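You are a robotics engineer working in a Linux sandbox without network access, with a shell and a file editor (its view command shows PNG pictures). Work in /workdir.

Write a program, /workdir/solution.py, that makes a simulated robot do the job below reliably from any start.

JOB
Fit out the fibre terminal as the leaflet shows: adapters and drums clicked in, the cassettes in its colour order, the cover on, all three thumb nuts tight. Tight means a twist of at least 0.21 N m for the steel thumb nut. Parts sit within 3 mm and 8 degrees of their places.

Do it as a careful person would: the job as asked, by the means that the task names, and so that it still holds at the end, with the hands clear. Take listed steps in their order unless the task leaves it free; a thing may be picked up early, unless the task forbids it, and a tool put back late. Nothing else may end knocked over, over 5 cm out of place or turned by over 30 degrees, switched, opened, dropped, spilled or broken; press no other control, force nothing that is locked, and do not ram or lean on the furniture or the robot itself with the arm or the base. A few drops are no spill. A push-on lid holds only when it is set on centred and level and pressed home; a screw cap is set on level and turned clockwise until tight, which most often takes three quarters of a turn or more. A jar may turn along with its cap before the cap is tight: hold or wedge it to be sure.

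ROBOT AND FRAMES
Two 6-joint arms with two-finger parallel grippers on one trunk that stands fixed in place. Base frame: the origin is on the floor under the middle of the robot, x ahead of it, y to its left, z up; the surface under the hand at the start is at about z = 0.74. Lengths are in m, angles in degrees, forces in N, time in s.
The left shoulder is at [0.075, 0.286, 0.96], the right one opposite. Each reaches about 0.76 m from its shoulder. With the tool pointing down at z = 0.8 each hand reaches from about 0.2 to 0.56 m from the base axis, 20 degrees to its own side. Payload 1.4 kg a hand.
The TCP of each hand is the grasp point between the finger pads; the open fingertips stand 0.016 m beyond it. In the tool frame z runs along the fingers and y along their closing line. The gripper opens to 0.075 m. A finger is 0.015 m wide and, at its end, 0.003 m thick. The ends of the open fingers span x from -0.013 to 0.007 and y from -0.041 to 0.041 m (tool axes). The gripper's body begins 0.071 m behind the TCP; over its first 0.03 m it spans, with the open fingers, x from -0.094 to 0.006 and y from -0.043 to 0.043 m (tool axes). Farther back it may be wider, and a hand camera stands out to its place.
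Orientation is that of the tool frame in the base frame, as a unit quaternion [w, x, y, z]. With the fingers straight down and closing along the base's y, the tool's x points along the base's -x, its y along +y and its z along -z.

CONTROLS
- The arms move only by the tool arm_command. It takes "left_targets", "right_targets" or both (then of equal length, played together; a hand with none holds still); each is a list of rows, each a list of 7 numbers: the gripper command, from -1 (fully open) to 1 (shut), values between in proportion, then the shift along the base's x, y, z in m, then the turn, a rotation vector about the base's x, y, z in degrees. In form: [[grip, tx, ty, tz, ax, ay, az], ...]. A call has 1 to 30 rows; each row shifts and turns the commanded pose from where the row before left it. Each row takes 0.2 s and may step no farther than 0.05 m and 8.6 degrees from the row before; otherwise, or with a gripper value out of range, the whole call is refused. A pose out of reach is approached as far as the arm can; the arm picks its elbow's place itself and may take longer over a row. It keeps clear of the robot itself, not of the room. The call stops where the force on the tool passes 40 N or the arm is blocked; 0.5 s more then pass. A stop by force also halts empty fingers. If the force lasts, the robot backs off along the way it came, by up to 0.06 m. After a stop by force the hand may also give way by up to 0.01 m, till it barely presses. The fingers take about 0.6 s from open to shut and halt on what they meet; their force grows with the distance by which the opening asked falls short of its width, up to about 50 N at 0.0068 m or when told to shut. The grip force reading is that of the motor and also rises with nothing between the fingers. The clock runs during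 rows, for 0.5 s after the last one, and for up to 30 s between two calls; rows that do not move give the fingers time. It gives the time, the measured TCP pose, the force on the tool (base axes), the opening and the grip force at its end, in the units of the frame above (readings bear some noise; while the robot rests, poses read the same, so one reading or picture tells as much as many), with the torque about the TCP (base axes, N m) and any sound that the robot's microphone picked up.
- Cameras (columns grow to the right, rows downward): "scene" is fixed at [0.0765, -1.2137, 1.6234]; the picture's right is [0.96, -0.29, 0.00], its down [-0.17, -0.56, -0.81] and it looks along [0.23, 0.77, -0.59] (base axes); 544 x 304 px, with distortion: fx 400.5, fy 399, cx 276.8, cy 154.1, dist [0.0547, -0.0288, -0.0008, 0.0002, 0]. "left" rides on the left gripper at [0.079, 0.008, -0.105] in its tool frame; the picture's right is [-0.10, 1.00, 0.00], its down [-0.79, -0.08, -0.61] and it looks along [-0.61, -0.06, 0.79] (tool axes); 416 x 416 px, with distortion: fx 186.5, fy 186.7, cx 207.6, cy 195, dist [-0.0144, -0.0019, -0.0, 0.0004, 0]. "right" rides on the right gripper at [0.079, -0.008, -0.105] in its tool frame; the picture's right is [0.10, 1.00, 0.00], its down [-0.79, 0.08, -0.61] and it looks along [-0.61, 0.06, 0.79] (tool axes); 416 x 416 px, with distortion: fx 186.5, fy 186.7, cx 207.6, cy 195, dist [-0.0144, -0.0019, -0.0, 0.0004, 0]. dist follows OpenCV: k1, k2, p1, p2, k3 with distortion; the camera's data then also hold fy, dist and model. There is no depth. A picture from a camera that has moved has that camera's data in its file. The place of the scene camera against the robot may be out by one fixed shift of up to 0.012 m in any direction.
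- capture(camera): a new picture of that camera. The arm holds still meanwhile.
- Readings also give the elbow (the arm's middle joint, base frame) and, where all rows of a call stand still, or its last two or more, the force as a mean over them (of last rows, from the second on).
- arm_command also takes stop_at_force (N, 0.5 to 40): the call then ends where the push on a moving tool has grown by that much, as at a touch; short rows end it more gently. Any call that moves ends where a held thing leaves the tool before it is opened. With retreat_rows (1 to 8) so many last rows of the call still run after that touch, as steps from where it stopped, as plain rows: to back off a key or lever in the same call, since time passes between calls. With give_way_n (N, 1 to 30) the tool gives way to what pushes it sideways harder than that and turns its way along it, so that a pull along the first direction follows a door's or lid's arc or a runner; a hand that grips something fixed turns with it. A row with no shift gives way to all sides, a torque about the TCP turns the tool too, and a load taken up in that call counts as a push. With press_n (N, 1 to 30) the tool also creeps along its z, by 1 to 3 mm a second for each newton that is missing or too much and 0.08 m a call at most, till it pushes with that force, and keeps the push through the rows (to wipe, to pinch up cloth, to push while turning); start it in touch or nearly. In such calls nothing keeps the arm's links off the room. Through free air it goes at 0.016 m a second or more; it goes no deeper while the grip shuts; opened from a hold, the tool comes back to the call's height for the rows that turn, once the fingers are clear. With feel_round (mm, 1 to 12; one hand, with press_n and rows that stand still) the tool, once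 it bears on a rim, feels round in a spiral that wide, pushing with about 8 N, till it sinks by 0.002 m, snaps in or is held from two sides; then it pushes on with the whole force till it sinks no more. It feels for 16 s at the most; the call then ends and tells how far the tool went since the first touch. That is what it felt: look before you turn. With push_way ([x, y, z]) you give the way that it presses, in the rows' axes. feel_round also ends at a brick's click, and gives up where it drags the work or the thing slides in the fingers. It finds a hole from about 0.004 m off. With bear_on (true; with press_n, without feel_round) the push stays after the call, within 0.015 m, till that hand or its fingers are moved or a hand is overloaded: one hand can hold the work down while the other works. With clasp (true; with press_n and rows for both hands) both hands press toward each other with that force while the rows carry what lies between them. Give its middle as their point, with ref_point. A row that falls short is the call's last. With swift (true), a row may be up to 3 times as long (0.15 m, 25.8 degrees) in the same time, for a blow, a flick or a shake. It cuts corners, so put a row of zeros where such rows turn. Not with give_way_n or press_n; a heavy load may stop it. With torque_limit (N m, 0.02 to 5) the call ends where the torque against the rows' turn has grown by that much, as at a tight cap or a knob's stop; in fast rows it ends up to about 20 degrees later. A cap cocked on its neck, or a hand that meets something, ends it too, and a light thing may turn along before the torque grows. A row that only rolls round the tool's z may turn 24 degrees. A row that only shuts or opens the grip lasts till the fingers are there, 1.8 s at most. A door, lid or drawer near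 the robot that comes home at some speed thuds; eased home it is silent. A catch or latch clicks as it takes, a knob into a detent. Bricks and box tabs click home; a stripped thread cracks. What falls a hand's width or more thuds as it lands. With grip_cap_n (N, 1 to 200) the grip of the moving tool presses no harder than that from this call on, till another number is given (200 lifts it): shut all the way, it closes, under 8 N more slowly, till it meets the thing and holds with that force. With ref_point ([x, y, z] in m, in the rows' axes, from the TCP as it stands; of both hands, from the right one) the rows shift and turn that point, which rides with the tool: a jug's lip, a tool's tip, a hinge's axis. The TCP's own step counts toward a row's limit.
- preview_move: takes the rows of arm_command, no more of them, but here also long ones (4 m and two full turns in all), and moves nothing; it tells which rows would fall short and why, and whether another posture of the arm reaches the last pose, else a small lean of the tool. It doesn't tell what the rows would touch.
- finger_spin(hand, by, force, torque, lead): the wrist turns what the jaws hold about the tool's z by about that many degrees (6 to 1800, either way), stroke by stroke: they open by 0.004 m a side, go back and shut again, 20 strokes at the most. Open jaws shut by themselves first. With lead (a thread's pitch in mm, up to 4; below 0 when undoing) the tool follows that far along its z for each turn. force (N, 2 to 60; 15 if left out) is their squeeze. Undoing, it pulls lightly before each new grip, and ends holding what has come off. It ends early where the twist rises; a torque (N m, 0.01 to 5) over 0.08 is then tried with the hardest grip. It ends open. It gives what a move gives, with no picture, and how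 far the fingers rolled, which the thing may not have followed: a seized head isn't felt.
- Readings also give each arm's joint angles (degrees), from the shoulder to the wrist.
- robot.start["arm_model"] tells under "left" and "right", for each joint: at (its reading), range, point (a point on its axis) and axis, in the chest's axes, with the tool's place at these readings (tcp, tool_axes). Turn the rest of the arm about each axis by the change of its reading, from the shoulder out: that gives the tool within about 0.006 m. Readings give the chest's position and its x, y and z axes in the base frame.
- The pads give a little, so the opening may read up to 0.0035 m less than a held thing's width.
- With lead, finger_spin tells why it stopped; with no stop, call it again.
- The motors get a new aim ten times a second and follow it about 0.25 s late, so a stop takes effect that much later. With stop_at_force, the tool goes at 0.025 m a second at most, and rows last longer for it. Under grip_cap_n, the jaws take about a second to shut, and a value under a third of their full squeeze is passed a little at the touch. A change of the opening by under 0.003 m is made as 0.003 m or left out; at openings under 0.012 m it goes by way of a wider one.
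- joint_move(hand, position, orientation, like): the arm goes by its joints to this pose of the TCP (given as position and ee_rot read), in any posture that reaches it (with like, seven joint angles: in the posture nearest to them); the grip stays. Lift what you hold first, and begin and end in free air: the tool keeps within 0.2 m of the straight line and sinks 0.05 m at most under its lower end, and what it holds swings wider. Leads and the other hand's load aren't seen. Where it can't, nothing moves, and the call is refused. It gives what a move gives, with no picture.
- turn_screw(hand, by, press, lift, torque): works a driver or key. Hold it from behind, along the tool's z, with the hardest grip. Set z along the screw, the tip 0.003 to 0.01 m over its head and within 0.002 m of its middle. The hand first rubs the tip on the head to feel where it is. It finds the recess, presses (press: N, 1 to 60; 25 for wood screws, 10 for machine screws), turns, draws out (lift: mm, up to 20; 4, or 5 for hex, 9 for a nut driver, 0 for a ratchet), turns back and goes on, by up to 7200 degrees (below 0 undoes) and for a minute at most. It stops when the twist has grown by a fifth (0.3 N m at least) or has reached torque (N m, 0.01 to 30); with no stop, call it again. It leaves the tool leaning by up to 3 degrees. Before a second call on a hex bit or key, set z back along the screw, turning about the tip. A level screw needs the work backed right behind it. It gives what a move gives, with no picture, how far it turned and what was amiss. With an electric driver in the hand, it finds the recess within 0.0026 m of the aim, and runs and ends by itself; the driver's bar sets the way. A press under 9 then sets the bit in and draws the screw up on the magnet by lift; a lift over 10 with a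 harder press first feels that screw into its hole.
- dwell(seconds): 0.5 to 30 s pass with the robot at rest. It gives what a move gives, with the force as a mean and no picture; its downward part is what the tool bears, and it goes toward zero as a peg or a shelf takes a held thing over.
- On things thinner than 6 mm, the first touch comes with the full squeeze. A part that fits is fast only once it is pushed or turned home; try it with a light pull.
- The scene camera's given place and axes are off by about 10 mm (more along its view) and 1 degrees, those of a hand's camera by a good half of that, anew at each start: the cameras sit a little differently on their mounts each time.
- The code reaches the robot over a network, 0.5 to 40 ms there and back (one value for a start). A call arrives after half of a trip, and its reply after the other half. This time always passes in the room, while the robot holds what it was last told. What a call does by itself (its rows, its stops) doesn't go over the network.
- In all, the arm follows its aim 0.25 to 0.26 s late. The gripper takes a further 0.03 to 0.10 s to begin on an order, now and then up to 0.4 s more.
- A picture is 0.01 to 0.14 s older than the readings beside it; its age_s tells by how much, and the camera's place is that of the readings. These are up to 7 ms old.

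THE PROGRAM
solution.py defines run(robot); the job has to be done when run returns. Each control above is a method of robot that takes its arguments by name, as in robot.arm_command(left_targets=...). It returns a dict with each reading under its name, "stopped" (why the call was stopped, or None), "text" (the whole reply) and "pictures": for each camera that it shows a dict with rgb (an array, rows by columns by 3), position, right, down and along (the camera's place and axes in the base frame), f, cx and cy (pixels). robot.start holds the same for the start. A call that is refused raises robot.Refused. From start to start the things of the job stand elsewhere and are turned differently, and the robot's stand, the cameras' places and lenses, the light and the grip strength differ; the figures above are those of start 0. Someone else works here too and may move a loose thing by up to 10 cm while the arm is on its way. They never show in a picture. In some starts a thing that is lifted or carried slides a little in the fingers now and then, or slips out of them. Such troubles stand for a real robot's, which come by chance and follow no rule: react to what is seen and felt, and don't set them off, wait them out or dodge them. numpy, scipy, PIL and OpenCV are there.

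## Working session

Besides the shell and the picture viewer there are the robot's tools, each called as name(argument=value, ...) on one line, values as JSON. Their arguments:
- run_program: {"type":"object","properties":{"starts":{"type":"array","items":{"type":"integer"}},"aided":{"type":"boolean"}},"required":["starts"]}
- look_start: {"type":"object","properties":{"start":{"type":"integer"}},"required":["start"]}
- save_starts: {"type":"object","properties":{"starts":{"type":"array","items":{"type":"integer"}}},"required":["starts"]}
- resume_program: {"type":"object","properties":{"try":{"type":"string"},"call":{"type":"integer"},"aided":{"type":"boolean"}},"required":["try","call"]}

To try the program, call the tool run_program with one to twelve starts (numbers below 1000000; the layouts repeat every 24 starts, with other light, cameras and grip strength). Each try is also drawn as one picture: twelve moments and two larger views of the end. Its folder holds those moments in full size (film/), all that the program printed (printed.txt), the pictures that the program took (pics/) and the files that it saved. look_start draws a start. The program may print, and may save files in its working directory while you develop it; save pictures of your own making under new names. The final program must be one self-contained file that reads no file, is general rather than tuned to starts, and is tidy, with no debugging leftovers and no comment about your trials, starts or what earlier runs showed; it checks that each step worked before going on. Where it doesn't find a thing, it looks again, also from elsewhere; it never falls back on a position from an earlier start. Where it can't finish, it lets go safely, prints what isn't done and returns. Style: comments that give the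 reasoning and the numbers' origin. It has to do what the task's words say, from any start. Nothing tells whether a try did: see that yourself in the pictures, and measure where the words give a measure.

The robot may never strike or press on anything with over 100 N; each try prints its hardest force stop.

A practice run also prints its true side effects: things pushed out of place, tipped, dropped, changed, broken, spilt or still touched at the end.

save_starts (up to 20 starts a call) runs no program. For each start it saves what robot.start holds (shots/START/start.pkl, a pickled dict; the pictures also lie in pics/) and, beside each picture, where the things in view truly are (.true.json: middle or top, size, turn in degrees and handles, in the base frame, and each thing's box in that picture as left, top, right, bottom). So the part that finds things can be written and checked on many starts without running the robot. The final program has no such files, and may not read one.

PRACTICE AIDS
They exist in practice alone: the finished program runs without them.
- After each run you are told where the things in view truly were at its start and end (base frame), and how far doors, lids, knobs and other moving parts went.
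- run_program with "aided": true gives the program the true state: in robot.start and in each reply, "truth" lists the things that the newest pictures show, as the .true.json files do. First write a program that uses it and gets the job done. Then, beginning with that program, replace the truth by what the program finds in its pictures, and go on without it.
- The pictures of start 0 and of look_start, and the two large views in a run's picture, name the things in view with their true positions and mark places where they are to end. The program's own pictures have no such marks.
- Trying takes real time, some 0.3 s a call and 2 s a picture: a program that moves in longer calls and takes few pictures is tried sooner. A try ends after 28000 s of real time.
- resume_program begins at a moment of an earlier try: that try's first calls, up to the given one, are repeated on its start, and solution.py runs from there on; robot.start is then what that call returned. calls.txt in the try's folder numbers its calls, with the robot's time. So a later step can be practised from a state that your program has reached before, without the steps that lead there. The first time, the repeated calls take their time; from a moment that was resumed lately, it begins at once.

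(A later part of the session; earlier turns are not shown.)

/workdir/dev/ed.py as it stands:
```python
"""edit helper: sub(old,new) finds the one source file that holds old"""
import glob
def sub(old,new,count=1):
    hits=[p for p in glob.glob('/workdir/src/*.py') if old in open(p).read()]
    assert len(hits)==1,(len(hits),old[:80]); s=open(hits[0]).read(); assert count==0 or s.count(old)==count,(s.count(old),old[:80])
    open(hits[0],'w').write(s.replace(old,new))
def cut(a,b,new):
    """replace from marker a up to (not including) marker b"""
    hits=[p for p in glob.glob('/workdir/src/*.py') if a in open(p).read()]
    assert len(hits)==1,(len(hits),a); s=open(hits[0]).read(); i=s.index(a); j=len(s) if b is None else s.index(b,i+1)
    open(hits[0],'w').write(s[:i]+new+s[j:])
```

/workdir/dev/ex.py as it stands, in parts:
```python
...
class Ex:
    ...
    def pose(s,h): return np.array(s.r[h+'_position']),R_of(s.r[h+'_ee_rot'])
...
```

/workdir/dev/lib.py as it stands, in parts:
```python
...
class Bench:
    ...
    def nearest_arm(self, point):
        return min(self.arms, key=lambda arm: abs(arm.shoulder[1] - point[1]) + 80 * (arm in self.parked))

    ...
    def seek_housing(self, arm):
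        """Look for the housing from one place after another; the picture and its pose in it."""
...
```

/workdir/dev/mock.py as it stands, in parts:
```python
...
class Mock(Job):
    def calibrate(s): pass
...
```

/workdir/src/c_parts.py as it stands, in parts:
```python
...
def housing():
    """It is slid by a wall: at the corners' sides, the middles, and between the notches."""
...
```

View /workdir/v/a.png

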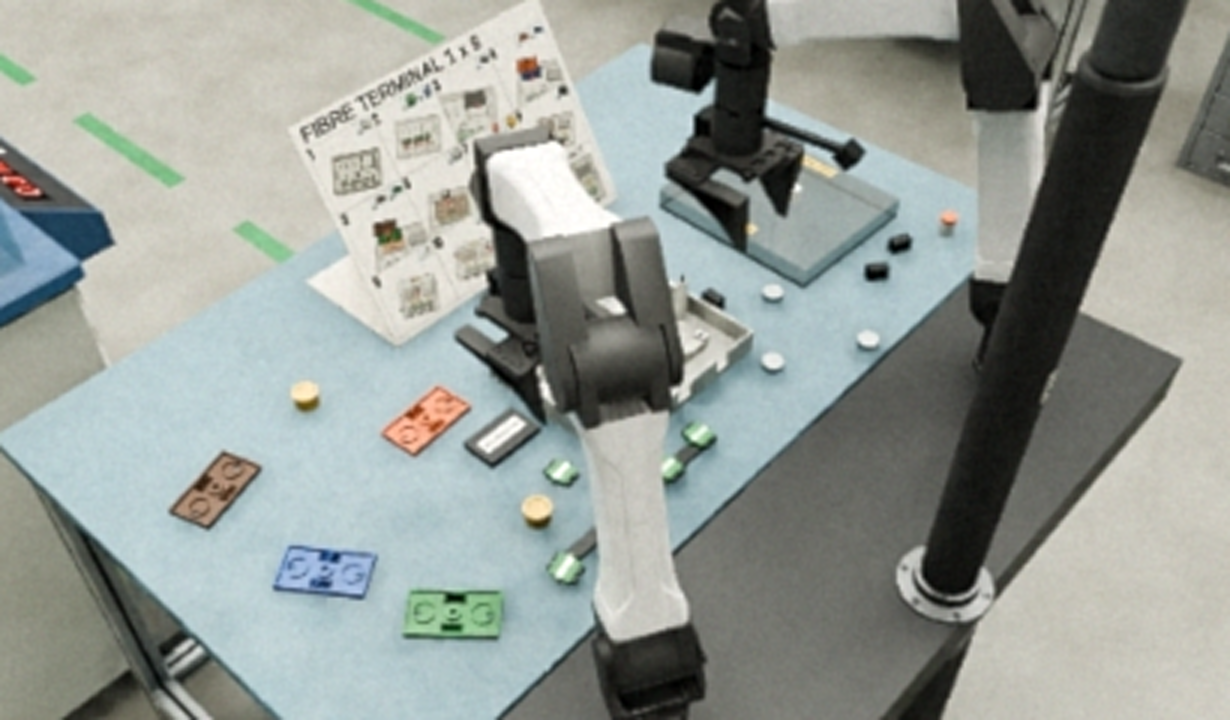

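```bash
cd /workdir; wc -l src/*; cat build; cat dev/mock.py
```

```text
   193 src/a_base.py
   113 src/b_shapes.py
   263 src/c_parts.py
   471 src/d_vision.py
   237 src/e_arm.py
   435 src/f_bench.py
   556 src/g_hands.py
   599 src/h_plan.py
  2867 total
#!/bin/bash
# dev/lib.py: all parts with the debug lines; final.py: without them
cd /workdir; (echo "import sys; sys.path.insert(0,'/workdir/dev'); from devtools import DEV"; cat src/[a-z]_*.py) > dev/lib.py
cat src/[a-z]_*.py | grep -v '#dbg' > final.py
from lib import *; import traceback,lib,pickle,sys,time,io,glob
ST={}
for f in ("stock_96.pkl","stock_1.pkl"): ST.update({k%24:v for k,v in pickle.load(open(f,"rb")).items()})
K={k.name:k for k in KINDS}
class Rb: Refused=KeyError; start=pickle.load(open('/workdir/shots/0/start.pkl','rb'))
class Mock(Job):
    def calibrate(s): pass
    def survey(s): return []
    def map_table(s,_): pass
    def take_stock(s,_): pass
    def lose(s,t,why,tumbled=0): raise Trouble(t.kind.name+why)
    def find_lost(s): pass
    def park(s,a): pass
    def take(s,t,g): g.arm.thing=t; g.arm.hold=g.hold; t.held=True; s.note('')
    def note(s,x): s.acts.append(x) if x else 0
    def put(s,arm,pose): t=arm.thing; t.held=False; arm.thing=None; t.pose=pose; s.note('s:'+t.kind.name[:2]+t.kind.name.split()[-1][:3])
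    def fit(s,seat,g): t=g.arm.thing; t.held=False; g.arm.thing=None; t.seat=seat; seat.thing=t; seat.fast=True; s.set_housing(s.housing.pose); s.worst=max(s.worst,(round(float(g.cost),1),seat.name,g.hold.tilt))
    def start_thread(s,seat,g): s.fit(seat,g)
    def rake(s,t,arm,tool,shift): t.pose=s.trail(t,apply(tool,TIP[:3,3]),shift)[-1]; s.note('r:'+t.kind.name[:2]+t.kind.name.split()[-1][:3])
    def slide(s,g,path): s.note(f'H{apart(path[0],path[-1]):.0f}/{wrapped(yaw_of(path[-1])-yaw_of(path[0]))/DEG:.0f}'); s.set_housing(path[-1])
def setup(st):
    d=ST[st]; j=Mock(Rb); j.acts=[]; j.worst=(0,'',0); j.housing.pose=d['H']; j.table=d['table']; j.strip=Thing(STRIP,d['strip']); j.leaflet=Thing(LEAFLET,d['leaflet']); j.fixtures+=[j.strip,j.leaflet]
    j.things=[Thing(K[n],p) for n,p in d['things']]
    EXTRA={14:[('cover',flat(540,-425,-100*DEG))],22:[('cover',flat(530,-480,-88*DEG))],18:[('cover',flat(520,-500,0))],2:[('thumb nut',flat(715,-20))],23:[('capsule',flat(470,-400))]}
    for n,p in EXTRA.get(st,[]):
        if sum(t.kind is K[n] for t in j.things)<K[n].count: j.things.append(Thing(K[n],p))
    return j
if __name__=='__main__':
    v='v' in sys.argv
    for st in [int(a) for a in sys.argv[1:] if a!='v']:
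        j=setup(st); DEV.f=None if v else io.StringIO(); t=time.time(); msgs=[]; lib.print=lambda *a: msgs.append(str(a[-1])); DEV.crash=lambda: (print(traceback.format_exc()),sys.exit())
        j.work()
        print(st,f'{time.time()-t:.0f}s',' '.join(j.acts)[:260],j.worst,[s.name for s in sum(j.open_steps(),[])][:1],set(msgs) or '',flush=True)
```

```bash
cd /workdir; cat src/h_plan*
```

```text
# ---------------------------------------------------------------- planning
#
# Ways to do a thing are compared by cost. One unit is about what ten degrees of
# tilt, 10 mm less leeway or 1.5 mm less room add to the risk.

STAGING, CLEARING = 5.0, 6.0  # costs of putting a part down on the way, and of moving another aside
SPARE = 7  # leeway that fitting needs: the two arms see a place up to so many mm apart


def effort(arm, hold, tools, spare=0.0):
    """Cost of these tool poses for the arm alone; infinite with less than spare leeway."""
    leeway = np.minimum(arm.leeway(tools), arm.leeway(raised(tools, 45)) + 12) - spare
    cost = abs(hold.tilt - 8) / 10 + 1.5 * hold.rough + np.maximum(20 - leeway, 0) / 10
    return np.where(leeway > 0, cost, np.inf)


def crowding(room):
    return np.where(room > 0, 0.7 * np.maximum(4 - room, 0), np.inf)


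def over_stroke(costs):
    """A nut needs strokes of 60 degrees about a heading, and is sooner done with 120."""
    def worst(steps):
        return np.max([np.roll(costs, i, -1) for i in range(-steps, steps + 1)], 0)

    return np.minimum(worst(2) + 1.5, worst(4))


def pinches(thing, mount):
    """Holds on a fallen part, each with a cost. All have the jaws nearly square to two of its faces.

    The part is let go at another tilt, which turns it towards upright; from there it has
    to right itself, or be taken again. The less it leans and the less it falls, the better.
    """
    kind, R = thing.kind, thing.lie[:3, :3]
    body = (kind.skin[0] - kind.middle) @ R.T
    centre = apply(thing.lie, kind.middle)[2]
    floor = FLOOR * thing.aboard - thing.pose[2, 3]
    tilts = np.arange(-63, 50, 7)
    turns = pointing(0, tilts * DEG)
    tips = (FINGERTIPS @ turns.transpose(0, 2, 1))[..., 2].min(1)
    hand = hand_points(WIDEST, mount)
    hand = hand[hand[:, 2] < 0]
    least = tips - ((hand @ turns.transpose(0, 2, 1))[..., 2] - 4 - 0.04 * np.linalg.norm(hand - TIP[:3, 3], axis=1)).min(1)
    for heading in range(0, 360, 10):
        across = rot(2, heading * DEG)[:, 1]
        faces = abs(across @ R)
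        skew = np.arccos(min(max(np.hypot(*faces[:2]), faces[2]) if kind.round else faces.max(), 1)) / DEG
        width = np.ptp(body @ across) + 1
        if skew > 22 or width > 64:
            continue
        for tilt, depth in itertools.product((-24, -12, 0, 12, 24, 36, 46), (7, 1)):
            hold = Hold(width, max(centre - depth, floor + 0.5), tilt, [heading])
            hold.slack = np.clip(width - 6, 4, 11)
            part = inverse(hold.poses[0]) @ thing.lie
            lean = np.arccos(np.clip(turns[:, 2] @ part[:3, 2], -1, 1)) / DEG
            hang = np.maximum(tips - (apply(part, kind.skin[0]) @ turns[:, 2].T).min(0), 0)
            costs = lean / 12 + np.maximum(least - hang, 0) / 12 + abs(tilts - 8) / 40
            i = costs.argmin()
            hold.release = Hold(width, max(least[i], hang[i]) + 2, tilts[i], kind.holds[0].headings / DEG)
            yield hold, costs[i] + skew / 8 + (depth < 5)


class Job(Handling):
    """Decides, again after every action, what brings the leaflet's next step nearer."""

    def __init__(self, robot):
        super().__init__(robot)
        self.steps = leaflet_steps()
        self.fitters = {}  # kinds that only these arms can get hold of
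        self.errand = None  # a part that the housing has made way for, and the housing as it stood
        self.refusal = robot.Refused
        self.leniency = defaultdict(int)  # degrees of tilt beyond a kind's steepest, where nothing else helps
        self.searches = 0
        self.unrest, self.chance = 0, np.random.default_rng(0)

    def varied(self, costs):
        """After setbacks the costs get a random share, so that the same attempt is not repeated."""
        return costs + 0.8 * min(self.unrest, 4) * self.chance.random(np.shape(costs))

    def open_steps(self):
        steps = [[seat for seat in step if not seat.fast] for step in self.steps]
        return [step for step in steps if step]

    # ---- grips

    def rated(self, arm, tools, opening, costs, own=None, ignored=()):
        """These costs with those of the hand's surroundings, and the loose things in its way."""
        costs, good, blockers = costs.copy(), np.flatnonzero(np.isfinite(costs)), defaultdict(list)
        movable = [thing for thing in self.loose if thing is not own and thing not in ignored]
        room = self.clearance(arm, tools[good], opening, self.obstacles(*movable, *ignored), own)
        good, room = good[room > 0], room[room > 0]
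        costs[np.setdiff1d(np.arange(len(costs)), good)] = np.inf
        for thing in movable:
            if len(good) and apart(tools[good], thing.pose).min() < thing.kind.radius + 150:
                free = self.clearance(arm, tools[good], opening, [thing], own)
                room = np.where(free > 0, np.minimum(room, free), room)
                for i in good[free <= 0]:
                    blockers[i].append(thing)
                    costs[i] += CLEARING
        costs[good] += crowding(room)
        return costs, blockers

    def grips(self, holds, pose, gape, own=None, spare=0.0, strokes=False, ignored=()):
        """The best grip for each arm and hold on a part at this pose, the cheapest first."""
        found = []
        for arm, hold in itertools.product(self.arms, holds):
            tools = pose @ hold.poses
            costs = effort(arm, hold, tools, spare)
            costs, blockers = self.rated(arm, tools, min(hold.width + gape, WIDEST), costs, own, ignored)
            costs = over_stroke(costs) if strokes else costs
            costs = self.varied(costs + abs(backward(arm.shoulder, tools)[0][:, 5]) / (120 * DEG))
            i = costs.argmin()
            if np.isfinite(costs[i]):
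                found.append(Grip(costs[i], arm, hold, hold.headings[i], blockers[i]))
        return sorted(found, key=lambda grip: grip.cost)

    def picks(self, thing):
        if not thing.fallen:
            return self.grips(thing.kind.holds, thing.pose, GAPE, thing)
        costs = dict(pinches(thing, self.arms[0].mount))
        picks = [grip._replace(cost=grip.cost / 2 + costs[grip.hold]) for grip in self.grips(costs, thing.pose, GAPE, thing)]
        return sorted(picks, key=lambda grip: grip.cost)[:4]

    def fitting_holds(self, kind):
        return [hold for hold in kind.holds if not hold.rough and hold.tilt <= kind.steepest + self.leniency[kind]]

    def fits(self, seat):
        return self.grips(self.fitting_holds(seat.kind), self.place_of(seat, 0), RELEASE,
                          spare=SPARE, strokes=seat.kind is NUT, ignored=[seat.thing])

    # ---- moving parts about

    def free_spots(self, thing, keep_clear=()):
        """Poses on the table with room for a part, and a cost for being tight or far."""
        kind = thing.kind
        yaws = [0] if kind.round else np.arange(0, 180, 22.5) * DEG
        spots = flat(*mesh(np.arange(self.table[0][0] + 30, 640, 25), span(620, 25), yaws))
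        spots = spots[self.on_table(kind, spots) > (-20 if kind is COVER else 15)]
        for old in thing.former + [thing.pose] * (not thing.held):
            spots = spots[(apart(spots, old) > 30) | (abs(wrapped(yaw_of(spots) - yaw_of(old), np.pi)) * (not kind.round) > 15 * DEG)]
        room = np.full(len(spots), 80.0)
        for other in self.obstacles(thing) + list(keep_clear):
            room = np.minimum(room, other.gap(kind, spots))
            spots, room = spots[room > 14], room[room > 14]
        return spots, self.varied(np.maximum(45 - room, 0) / 12 + apart(spots, thing.pose) / 400)

    def best_spot(self, thing, picks, fits, keep_clear=()):
        """The cheapest (cost, pick, pose) to put a part down so that one of the fits can follow, or
        at least so that their arm can fetch it. Without fits, either arm should be able to."""
        spots, base = self.free_spots(thing, keep_clear)
        own = [fit.arm for fit in fits] or self.arms
        nexts = [(fit.arm, fit.hold, fit.cost) for fit in fits]
        nexts += [(arm, hold, 2 * STAGING * bool(fits)) for arm in set(own) for hold in thing.kind.holds[1:len(TILTS)]]
        efforts, checked = {}, {}

        def hoped(arm, hold):
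            if (arm, hold) not in efforts:
                efforts[arm, hold] = effort(arm, hold, spots[:, None] @ hold.poses, spare=8)
            return efforts[arm, hold].min(1)

        def actual(arm, hold, i):
            if (arm, hold, i) not in checked:
                tools, opening = spots[i] @ hold.poses, hold.width + GAPE + 4
                costs, blockers = self.rated(arm, tools, opening, efforts[arm, hold][i], thing, [thing])
                costs[list(blockers)] = np.inf
                checked[arm, hold, i] = costs.min(), hold.headings[costs.argmin()]
            return checked[arm, hold, i]

        # Reach alone gives a least cost for all at once; the room for the hand is checked from the best on.
        firsts = np.array([pick.cost + base + hoped(pick.arm, pick.hold.release) for pick in picks])
        seconds = np.array([extra + hoped(arm, hold) for arm, hold, extra in nexts])
        best = (np.inf, None, None)
        for _ in range(600 if len(spots) else 0):
            totals = firsts.min(0) + seconds.min(0)
            i = totals.argmin()
            if totals[i] >= best[0] - 0.3:
                break
            a, b = firsts[:, i].argmin(), seconds[:, i].argmin()
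            cost, heading = actual(picks[a].arm, picks[a].hold.release, i)
            firsts[a, i] = picks[a].cost + base[i] + cost
            seconds[b, i] = nexts[b][2] + actual(*nexts[b][:2], i)[0]
            if firsts[a, i] + seconds[b, i] < best[0]:
                best = (firsts[a, i] + seconds[b, i], picks[a], spots[i] @ flat(0, 0, heading))
        return best

    def best_rake(self, thing):
        """The cheapest (cost, arm, tool, shift, blockers) to draw a part towards an arm."""
        kind, options = thing.kind, []
        # A part that is higher than it is wide may tip, so it is only raked when it is far off.
        far = min(apart(thing.pose, frame(arm.shoulder)) for arm in self.arms) > 560
        for arm in self.arms if far or kind.height < 2 * kind.half.min() else ():
            home = (arm.shoulder - thing.pose[:3, 3]) * [1, 1, 0]
            heading, distance = np.arctan2(-home[1], -home[0]), np.linalg.norm(home)
            points = apply(thing.pose, kind.handles)
            point = points[np.argmax(points @ home)]
            yaw, tilt, roll = mesh(heading + span(20, 20) * DEG, np.arange(10, 59, 8) * DEG, span(84, 28) * DEG)
            tools = frame(R=pointing(yaw, tilt, roll)) @ inverse(TIP)
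            tools = moved(tools, point - np.outer(tip_height(tools), UP))
            for turn, length in itertools.product(span(60, 20) * DEG, (45, 90, 135)):
                shift = rot(2, turn) @ home * length / distance
                gain = min(distance - np.linalg.norm(home - shift), distance - 480)
                swept = self.trail(thing, point, shift)
                hit = [t for t in self.obstacles(thing) if t.gap(kind, swept).min() < min(8, t.gap(kind, swept[:1])[0] - 2)]
                if gain < 15 or not set(hit) <= set(self.loose) or self.on_table(kind, swept).min() < 0:
                    continue
                leeway = np.minimum(arm.leeway(tools), arm.leeway(moved(tools, shift)))
                costs = np.where(leeway > 0, tilt / DEG / 15 + np.maximum(15 - leeway, 0) / 8, np.inf)
                costs[np.argsort(costs)[12:]] = np.inf
                blockers = defaultdict(list)
                for share in (0, 0.5, 1):
                    costs, more = self.rated(arm, raised(moved(tools, share * shift), 4), SHUT, costs, ignored=[thing])
                    for i, things in more.items():
                        blockers[i] += things
                i = costs.argmin()
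                options.append((self.varied(costs[i] + CLEARING * len(hit) - gain / 25), arm, tools[i], shift, hit + blockers[i]))
        return min(options, key=lambda option: option[0], default=(np.inf,) * 5)

    @staticmethod
    def trail(thing, point, shift):
        """Poses of a part that is drawn by a point: it trails behind like a cart."""
        poses, count = [thing.pose], int(np.linalg.norm(shift) / 9)
        for _ in range(count):
            lever = (point - poses[-1][:3, 3]) * [1, 1, 0]
            turn = np.cross(lever, shift / count)[2] / (lever @ lever + 0.6 * thing.kind.radius ** 2)
            poses.append(frame(point + shift / count) @ flat(0, 0, turn) @ frame(-point) @ poses[-1])
            point = point + shift / count
        return np.array(poses)

    def transfer(self, thing, fits=(), keep_clear=(), waiting=()):
        """One action towards having the part at a better place. Those waiting for that
        are not moved for it in turn."""
        waiting = {thing, *waiting}
        picks = [pick for pick in self.picks(thing) if not waiting & set(pick.blockers)]
        cost, pick, spot = self.best_spot(thing, picks, fits, keep_clear) if picks else (np.inf, None, None)
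        if pick and not pick.blockers:
            DEV('PLAN stage', thing.kind.name, pick.arm.name, pick.hold.tilt, DEV.xyw(thing.pose), '->', DEV.xyw(spot), cost)  #dbg
            thing.former.append(thing.pose)
            self.errand = self.errand if self.errand and self.errand[0].kind is not thing.kind else None
            self.take(thing, pick)
            return self.put(pick.arm, spot)
        if picks and not pick and fits and not {pick.arm for pick in picks} & {fit.arm for fit in fits}:
            # There is no room to pass it over, so the housing comes to an arm that can take it.
            self.fitters[thing.kind] = {pick.arm for pick in picks}
            return self.relocate()
        if thing.aboard:  # the housing is brought to where a capsule could be fitted at that place
            x, y, _ = (inverse(self.housing.pose) @ thing.pose)[:3, 3]
            return self.relocate(steps=[[Seat("fallen part", CAPSULE, x, y, RIM, RIM)]])
        cost, arm, tool, shift, blockers = self.best_rake(thing)
        if np.isfinite(cost) and not blockers and (thing.fallen or thing.pose[2, 3] < 2):
            DEV('PLAN rake', thing.kind.name, arm.name, DEV.xyw(thing.pose), shift, DEV.xyw(tool)[4], cost)  #dbg
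            return self.rake(thing, arm, tool, shift)
        blockers = pick.blockers if pick else [t for t in blockers if t not in waiting] if np.isfinite(cost) else []
        if blockers:
            way = [Thing(thing.kind, moved(thing.pose, share * (0 if pick else shift))) for share in (0, 0.5, 1)]
            return self.transfer(blockers[0], (), [*keep_clear, *way], waiting)
        home = (min(SHOULDERS.values(), key=lambda s: abs(s[1] - thing.pose[1, 3])) - thing.pose[:3, 3]) * [1, 1, 0]
        way = [Thing(thing.kind, moved(thing.pose, home * length / np.linalg.norm(home))) for length in (0, 60, 120, 180)]
        if min(t.gap(HOUSING, self.housing.pose[None])[0] for t in way) > 70:
< truncated lines 262-316 >
...finite(lengths).sum()]
        nodes = np.r_[nodes[:6000], nodes[6000::5]]
        if away_from:
            room = np.min([thing.gap(HOUSING, poses[nodes]) for thing in away_from], 0)
            nodes = nodes[room > np.clip(room[0] + 40, 30, 75)]
        for old in self.housing.former:
            nodes = nodes[misplaced(poses[nodes], old) > 18]
        if len(steps) > 1 and steps[-2][0].kind is COVER:  # with the cover on, the walls cannot be held
            steps = steps[:-2] + [steps[-2] + steps[-1]]
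        scores, alive = self.varied(lengths[nodes] / 80), np.arange(len(nodes))
        for n, step in enumerate(steps):
            if not len(alive):
                break
            costs = np.array([self.seat_costs(seat, poses[nodes[alive]]) for seat in step])
            served = np.isfinite(costs).all(0)
            if n == 0 and not away_from:
                in_part = np.isfinite(costs).any(0) & (step[0].kind is not COVER)
                scores[alive] += np.where(served, 0, np.where(in_part, 10, np.inf))
            alive = alive[served]
            scores[alive] += costs[:, served].mean(0) / 4 - 2
        scores[alive] -= 4
        if not np.isfinite(scores).any():
            self.fitters.clear()
            for kind in {seat.kind for seat in steps[0] if not away_from}:
                self.leniency[kind] += 7
            raise Trouble("there is no better place for the housing")
        DEV('PLAN place', DEV.xyw(self.housing.pose), '->', DEV.xyw(poses[nodes[scores.argmin()]]), lengths[nodes[scores.argmin()]], 'all' * (scores.argmin() in alive), len(nodes))  #dbg
        return nodes[scores.argmin()]

    def relocate(self, away_from=None, steps=None):
        """Slide the housing to a better place, clearing the way and changing grips as needed."""
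        self.housing.former.append(self.housing.pose)
        poses, lengths, before = self.housing_paths()
        node = self.choose_place(poses, lengths, away_from, steps or self.open_steps())
        path = [node]
        while before[path[0]] >= 0:
            path.insert(0, before[path[0]])
        path = poses[path]
        lane = [Thing(HOUSING, pose) for pose in path[::2]] + [Thing(HOUSING, path[-1])]
        for _ in range(16):
            path = path[misplaced(path, self.housing.pose).argmin():]
            ahead = np.array([self.housing.pose, *path[min(1, len(path) - 1):]])
            self.find_lost()
            hit = [t for t in self.loose if t.gap(HOUSING, ahead).min() < min(14, t.gap(HOUSING, ahead[:1])[0] - 2)]
            if not hit:
                grip, count = self.best_slide(ahead)
                hit = grip.blockers
            if hit:
                self.transfer(hit[0], keep_clear=lane, waiting=[self.housing])
            else:
                DEV('PLAN slide', grip.arm.name, grip.hold.tilt, count, len(ahead))  #dbg
                self.slide(grip, ahead[:count])
                if count == len(ahead):
                    return

    def best_slide(self, path):
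        """The grip on the housing that serves best along the path, and for how many of its poses."""
        options = []
        for arm, hold in itertools.product(self.arms, BY_HANDLE if self.covered else HOUSING.holds):
            for heading, pose in zip(hold.headings, hold.poses):
                tools = path @ pose
                inside = [t for t in self.obstacles() if t.seat or t.aboard or t is self.housing]
                room = self.clearance(arm, tools[:1], hold.width + 20, inside)
                costs = effort(arm, hold, tools, spare=8) + crowding(room)
                count = int(np.isfinite(costs).cumprod().sum())
                if count > 1:
                    costs, blockers = self.rated(arm, tools[:count], hold.width + 20, costs[:count], ignored=inside)
                    count = int(np.isfinite(costs).cumprod().sum())
                    count = min([i for i in blockers if i > 1] + [count])
                if count > 1:
                    # A pull or push through the middle turns the housing least against the pads.
                    way = (path[count - 1] - path[0])[:2, 3]
                    lever = (tools[0] - path[0])[:2, 3]
                    skew = abs(lever[0] * way[1] - lever[1] * way[0]) / (np.linalg.norm(way) + 40)
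                    cost = self.varied(costs[:count].mean() + skew / 50 + 8 * (1 - count / len(path)))
                    options.append((Grip(cost, arm, hold, heading, blockers[0] + blockers[1]), count))
        if not options:
            raise Trouble("the housing cannot be held")
        return min(options, key=lambda option: option[0].cost)

    # ---- missing parts

    def find_lost(self):
        if self.housing_in_doubt:
            self.seek_housing(self.nearest_arm(self.housing.pose[:3, 3]))
            self.housing_in_doubt = False
        if self.lost:
            thing, self.lost = self.lost, None
            self.look_for(thing.kind, thing.pose[:3, 3] * [1, 1, 0])

    def look_for(self, kind, place):
        """Look round a place for a part, standing or else fallen."""
        arm, shots, known = self.nearest_arm(place), [], sum(t.kind is kind for t in self.things)
        for turn in (0, 60, -60):
            shots.append(self.look_at(arm, place, 245, turn))
            self.take_stock(shots[-1:])
            if sum(t.kind is kind for t in self.things) > known:
                return self.tumbled.discard(kind)
        pose = None if kind is COVER else self.hunt(kind, place, shots)
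        if pose is not None:
            self.enter(kind, pose)

    def enter(self, kind, pose):
        """Take note of a part that has been found after a fall. It may have fallen onto its seat."""
        thing, middle = Thing(kind, levelled(pose)), apply(pose, kind.middle)
        self.things.append(thing)
        self.tumbled.discard(kind)
        upright = pose[2, 2] > np.cos(15 * DEG)
        for seat in self.open_steps()[0]:
            x, y, z = apply(inverse(self.place_of(seat, 0)), middle) - kind.middle
            square = kind.round or abs(wrapped(yaw_of(pose) - yaw_of(self.housing.pose), np.pi)) < 8 * DEG
            if seat.kind is kind and not seat.thing and upright and square and np.hypot(x, y) < 3.5 and z < seat.depth + 4:
                return self.assign(seat, thing)
        thing.aboard = bool(HOUSING.beyond(self.housing.pose, middle) < 0)
        if thing.aboard or not upright:
            thing.pose = flat(*middle[:2], yaw_of(pose), apply(pose, kind.skin[0])[:, 2].max() - kind.height)
            thing.lie = inverse(thing.pose) @ pose

    def search(self, kind):
        """Look over the whole table for a part, and closer where something odd shows.
        After each third search in vain the housing is moved, as it may hide the part."""
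        shots, known = self.survey(), len(self.things)
        self.take_stock(shots)
        if len(self.things) == known and kind is not COVER:
            for point in self.suspects(self.clues(shots, kind), np.r_[np.mean(self.table, 0), 0], 640, 4):
                if len(self.things) == known:
                    self.look_for(kind, point * [1, 1, 0])
        if len(self.things) == known:
            self.searches += 1
            if self.searches % 3 == 0:
                self.mirages = []
                rear = apply(self.housing.pose, HOUSING.corners)[:, 0].max()
                self.relocate(away_from=[Thing(NUT, flat(rear, self.housing.pose[1, 3]))])
            raise Trouble(f"the {kind.name} is not to be seen")

    # ---- the job

    def advance(self, seats):
        """One action for these seats, which may be fitted in any order."""
        self.find_lost()
        for thing in self.things:
            if thing.fallen:
                return self.transfer(thing)
        for seat in seats:
            if seat.thing:
                return self.secure(seat)
        if self.errand:
            wanted, place = self.errand
            near = [t for t in self.loose if t.kind is wanted.kind and apart(t.pose, wanted.pose) < 200]
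            if near:
                return self.transfer(min(near, key=lambda t: apart(t.pose, wanted.pose)), keep_clear=[place])
            self.errand = None
        if seats[0].kind is COVER:  # once it is on, the housing is twice as high and hard to move
            if NUT in self.missing:
                return self.search(NUT)
            margin = [Thing(HOUSING, moved(self.housing.pose, 35 * way)) for way in circle(4)]
            for thing in (thing for thing in self.loose if thing.kind is NUT):
                if self.housing.gap(NUT, thing.pose[None])[0] < 35 or not self.picks(thing):
                    return self.transfer(thing, keep_clear=margin)
        options, stray = [], []
        picks = {thing: self.picks(thing) for thing in self.loose if any(seat.kind is thing.kind for seat in seats)}
        if not picks:
            return self.search(seats[0].kind)
        for order, seat in enumerate(seats):
            fits = self.fits(seat)
            if seat.kind is COVER and not all(self.fits(nut) for nut in self.steps[-1]):
                continue
            for thing in picks:
                if thing.kind is seat.kind and fits:
                    stray.append((not picks[thing], fits[0].cost, thing, fits))
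                    options += [(pick.cost + fit.cost + 0.3 * order, thing, pick, seat, fit, fits)
                                for pick, fit in itertools.product(picks[thing], fits)
                                if pick.arm is fit.arm and pick.hold is fit.hold]
        if not stray:
            return self.relocate()
        if not options:
            return self.transfer(*min(stray, key=lambda option: option[:2])[2:])
        cost, thing, pick, seat, fit, fits = min(options, key=lambda option: option[0])
        if cost > 7 and self.best_spot(thing, picks[thing], fits)[0] + STAGING < cost:
            return self.transfer(thing, fits)
        blockers = pick.blockers + fit.blockers
        if set(blockers) - {thing}:
            return self.transfer((set(blockers) - {thing}).pop(), keep_clear=[self.housing, thing], waiting=[thing])
        DEV('PLAN fit', seat.name, pick.arm.name, pick.hold.tilt, pick.cost, fit.cost)  #dbg
        self.take(thing, pick)
        (self.start_thread if seat.kind is NUT else self.fit)(seat, fit)

    def secure(self, seat):
        """Press home a part that is on its seat but has not clicked or is not right down."""
        if seat.kind is NUT:
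            fits = [fit for fit in self.fits(seat) if not fit.blockers]
            return self.screw(seat, fits[0]) if fits else self.relocate()
        options = []
        for arm in self.arms:
            yaw, tilt = mesh(np.arange(0, 360, 15) * DEG, np.array([0, 8, 16, 24]) * DEG)
            tools = frame(R=pointing(yaw, tilt)) @ inverse(TIP)
            tools = seat.pose @ moved(tools, seat.kind.button - np.outer(tip_height(tools), UP))
            world = self.housing.pose @ tools
            costs = np.where(arm.leeway(world) > 0, tilt / DEG / 10 + np.maximum(20 - arm.leeway(world), 0) / 10, np.inf)
            costs = self.varied(self.rated(arm, raised(world, 3), SHUT, costs, ignored=[seat.thing])[0])
            options.append((costs.min(), arm, tools[costs.argmin()]))
        cost, arm, tool = min(options, key=lambda option: option[0])
        if not np.isfinite(cost):
            return self.relocate()
        seat.tries += 1
        clicked = self.poke(seat, arm, tool)
        # A part that is right down and has borne the hardest push twice cannot click any more.
        seat.fast = seat.fast and (clicked or seat.tries > 1)

    def recover(self):
        """Put down whatever is held. What is caught stays where it is, or it would lift the housing."""
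        for arm in (arm for arm in self.arms if arm.thing):
            if arm.opening < arm.hold.width - 7:
                self.dropped(arm)
            thing, seat, self.engaged = arm.thing, self.engaged, None
            if arm.load[2, 3] < OVER_POSTS - 10:
                start = arm.goal = arm.tool
                with contextlib.suppress(Stopped):
                    arm.line(raised(start, 17))
                DEV('test lift', arm.tool[2, 3] - start[2, 3])  #dbg
                if arm.tool[2, 3] - start[2, 3] < 7:
                    arm.line(start)
                    self.let_go(arm, seat)
                    return None if seat else self.lose_sight(thing, tumbled=True)
            spot = self.best_spot(thing, [Grip(0, arm, arm.hold, 0, [])], ())[2]
            self.put(arm, self.taken_from if spot is None else spot)

    def get_bearings(self):
        """Map the table and all that is loose on it, with a second round if something is missing."""
        self.seek_housing(self.nearest_arm(self.housing.pose[:3, 3])) if self.table else self.calibrate()
        shots = self.survey()
        self.things = [thing for thing in self.things if thing not in self.loose or thing.fallen]
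        self.map_table(shots)
        self.take_stock(shots)
        if self.missing:
            self.take_stock(self.survey())

    def attempt(self, action):
        """Whether the action went through without a setback."""
        try:
            action()
            return True
        except (Trouble, self.refusal) as trouble:
            print("Setback:", trouble)
            DEV('TROUBLE', trouble)  #dbg
            self.unrest += 1
            return False
        except Exception:  #dbg
            DEV.crash()  #dbg
            self.unrest += 1  #dbg

    def work(self):
        """Go on till all is done, or till 30 actions in a row have brought no part home."""
        if not any(self.attempt(self.get_bearings) for _ in range(3)):
            return
        idle, done = 0, 0
        while self.open_steps() and idle < 30:
            if self.attempt(self.recover):
                # When nothing has worked for long, the map itself may be wrong.
                stale = idle in (12, 22) and self.unrest > 8
                self.attempt(self.get_bearings if stale else lambda: self.advance(self.open_steps()[0]))
            count = sum(seat.fast for step in self.steps for seat in step)
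            idle, self.unrest = idle + 1, self.unrest + 0.5 * (idle > 6)
            if count > done:
                idle, done, self.unrest, self.housing.former = 0, count, 0, []

    def finish(self):
        """Leave nothing in the hands, and both of them clear of the work."""
        any(self.attempt(self.recover) for _ in range(3))
        for arm in self.arms:
            any(self.attempt(lambda: self.park(arm)) for _ in range(2))


def run(robot):
    robot = DEV.watch(robot)  #dbg
    job = Job(robot)
    DEV.job(job)  #dbg
    try:
        job.work()
    finally:
        job.finish()
    left = [seat.name for step in job.open_steps() for seat in step]
    print("Not done: " + ", ".join(left) if left else "The terminal is fitted out.")
    DEV.save()  #dbg
```

```bash
cd /workdir/dev; export OMP_NUM_THREADS=1; sed -i 's/    def calibrate(s): pass/    def get_bearings(s): pass\n    def search(s,k): raise Trouble("search "+k.name)/' mock.py
cat > /tmp/e.py <<'E'
from ed import *
sub("""        self.seek_housing(self.nearest_arm(self.housing.pose[:3, 3])) if self.table else self.calibrate()
""","""        if self.table:
            self.seek_housing(self.nearest_arm(self.housing.pose[:3, 3]))
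        else:
            self.calibrate()
""")
E
PYTHONPATH=. python /tmp/e.py; ../build; (timeout 550 python mock.py 7 9 12 14 22 0 > /tmp/m1.txt 2>&1 &) ; timeout 550 python mock.py 1 2 13 17 23 18 > /tmp/m2.txt 2>&1; sleep 5; cat /tmp/m1.txt /tmp/m2.txt
```

```text
7 44s s:grada s:grada s:thnut H48/10 s:grada s:grada r:brcas s:thnut H20/-40 H52/-50 H38/-40 H26/10 H75/-70 H16/-60 H52/-30 r:orcas s:drdru H20/0 s:thnut s:drdru H60/-80 s:drdru r:cocov s:cocov s:thnut H136/0 s:thnut s:thnut s:thnut (6.0, 'stack nut', 16) [] 
9 22s s:grada s:grada s:thnut H26/-90 H64/-10 s:grada s:grada s:grada r:orcas r:grcas r:orcas r:brcas H0/-80 s:drdru s:thnut (6.5, 'stack nut', 16) [] 
12 24s s:grada s:grgro s:thnut H0/-70 H52/-40 s:grada s:grada r:orcas s:grcas r:orcas r:brcas s:drdru H322/60 s:grgro s:grgro s:thnut r:cocov s:cocov s:thnut s:thnut (4.9, 'brown cassette', 35) [] 
14 14s H52/-10 s:spspl r:brcas s:thnut s:thnut (5.3, 'stack nut', 16) [] 
22 13s s:grada H26/60 r:orcas r:brcas s:drdru (4.1, 'right cover nut', 16) [] 
0 8s s:spspl s:orcas s:grcas s:brcas s:drdru (6.1, 'stack nut', 16) [] 
1 26s H26/-10 r:drdru s:drdru s:thnut H32/90 H43/20 r:orcas r:brcas H51/-100 s:drdru s:thnut s:thnut (4.4, 'left cover nut', 16) [] 
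2 21s s:cocov s:thnut H52/-10 s:grada s:grada r:grcas s:grcas H38/20 s:drdru r:thnut s:thnut H62/60 (5.2, 'stack nut', 16) [] 
13 26s s:grada s:grada H52/10 s:grada r:orcas r:orcas s:orcas H51/70 H101/30 r:blcas r:brcas s:cacap H180/-90 s:drdru s:thnut s:thnut s:thnut H82/10 s:cocov s:thnut (4.5, 'brown cassette', 35) [] 
17 15s s:blcas r:orcas r:grcas r:orcas s:drdru H82/-70 H32/-10 r:drdru s:drdru s:thnut r:cocov s:thnut (6.5, 'orange cassette', 35) [] 
23 28s s:grada r:cocov s:grgro s:thnut r:cocov s:grgro r:cocov s:cocov H68/-30 H68/110 r:blcas r:orcas r:orcas r:orcas r:grcas r:brcas s:grgro s:cacap H203/-80 s:drdru s:grgro s:grgro s:cocov s:thnut s:thnut (4.4, 'right cover nut', 16) [] 
18 7s s:grcas r:brcas s:drdru s:thnut s:thnut (5.6, 'orange cassette', 28) [] 
```

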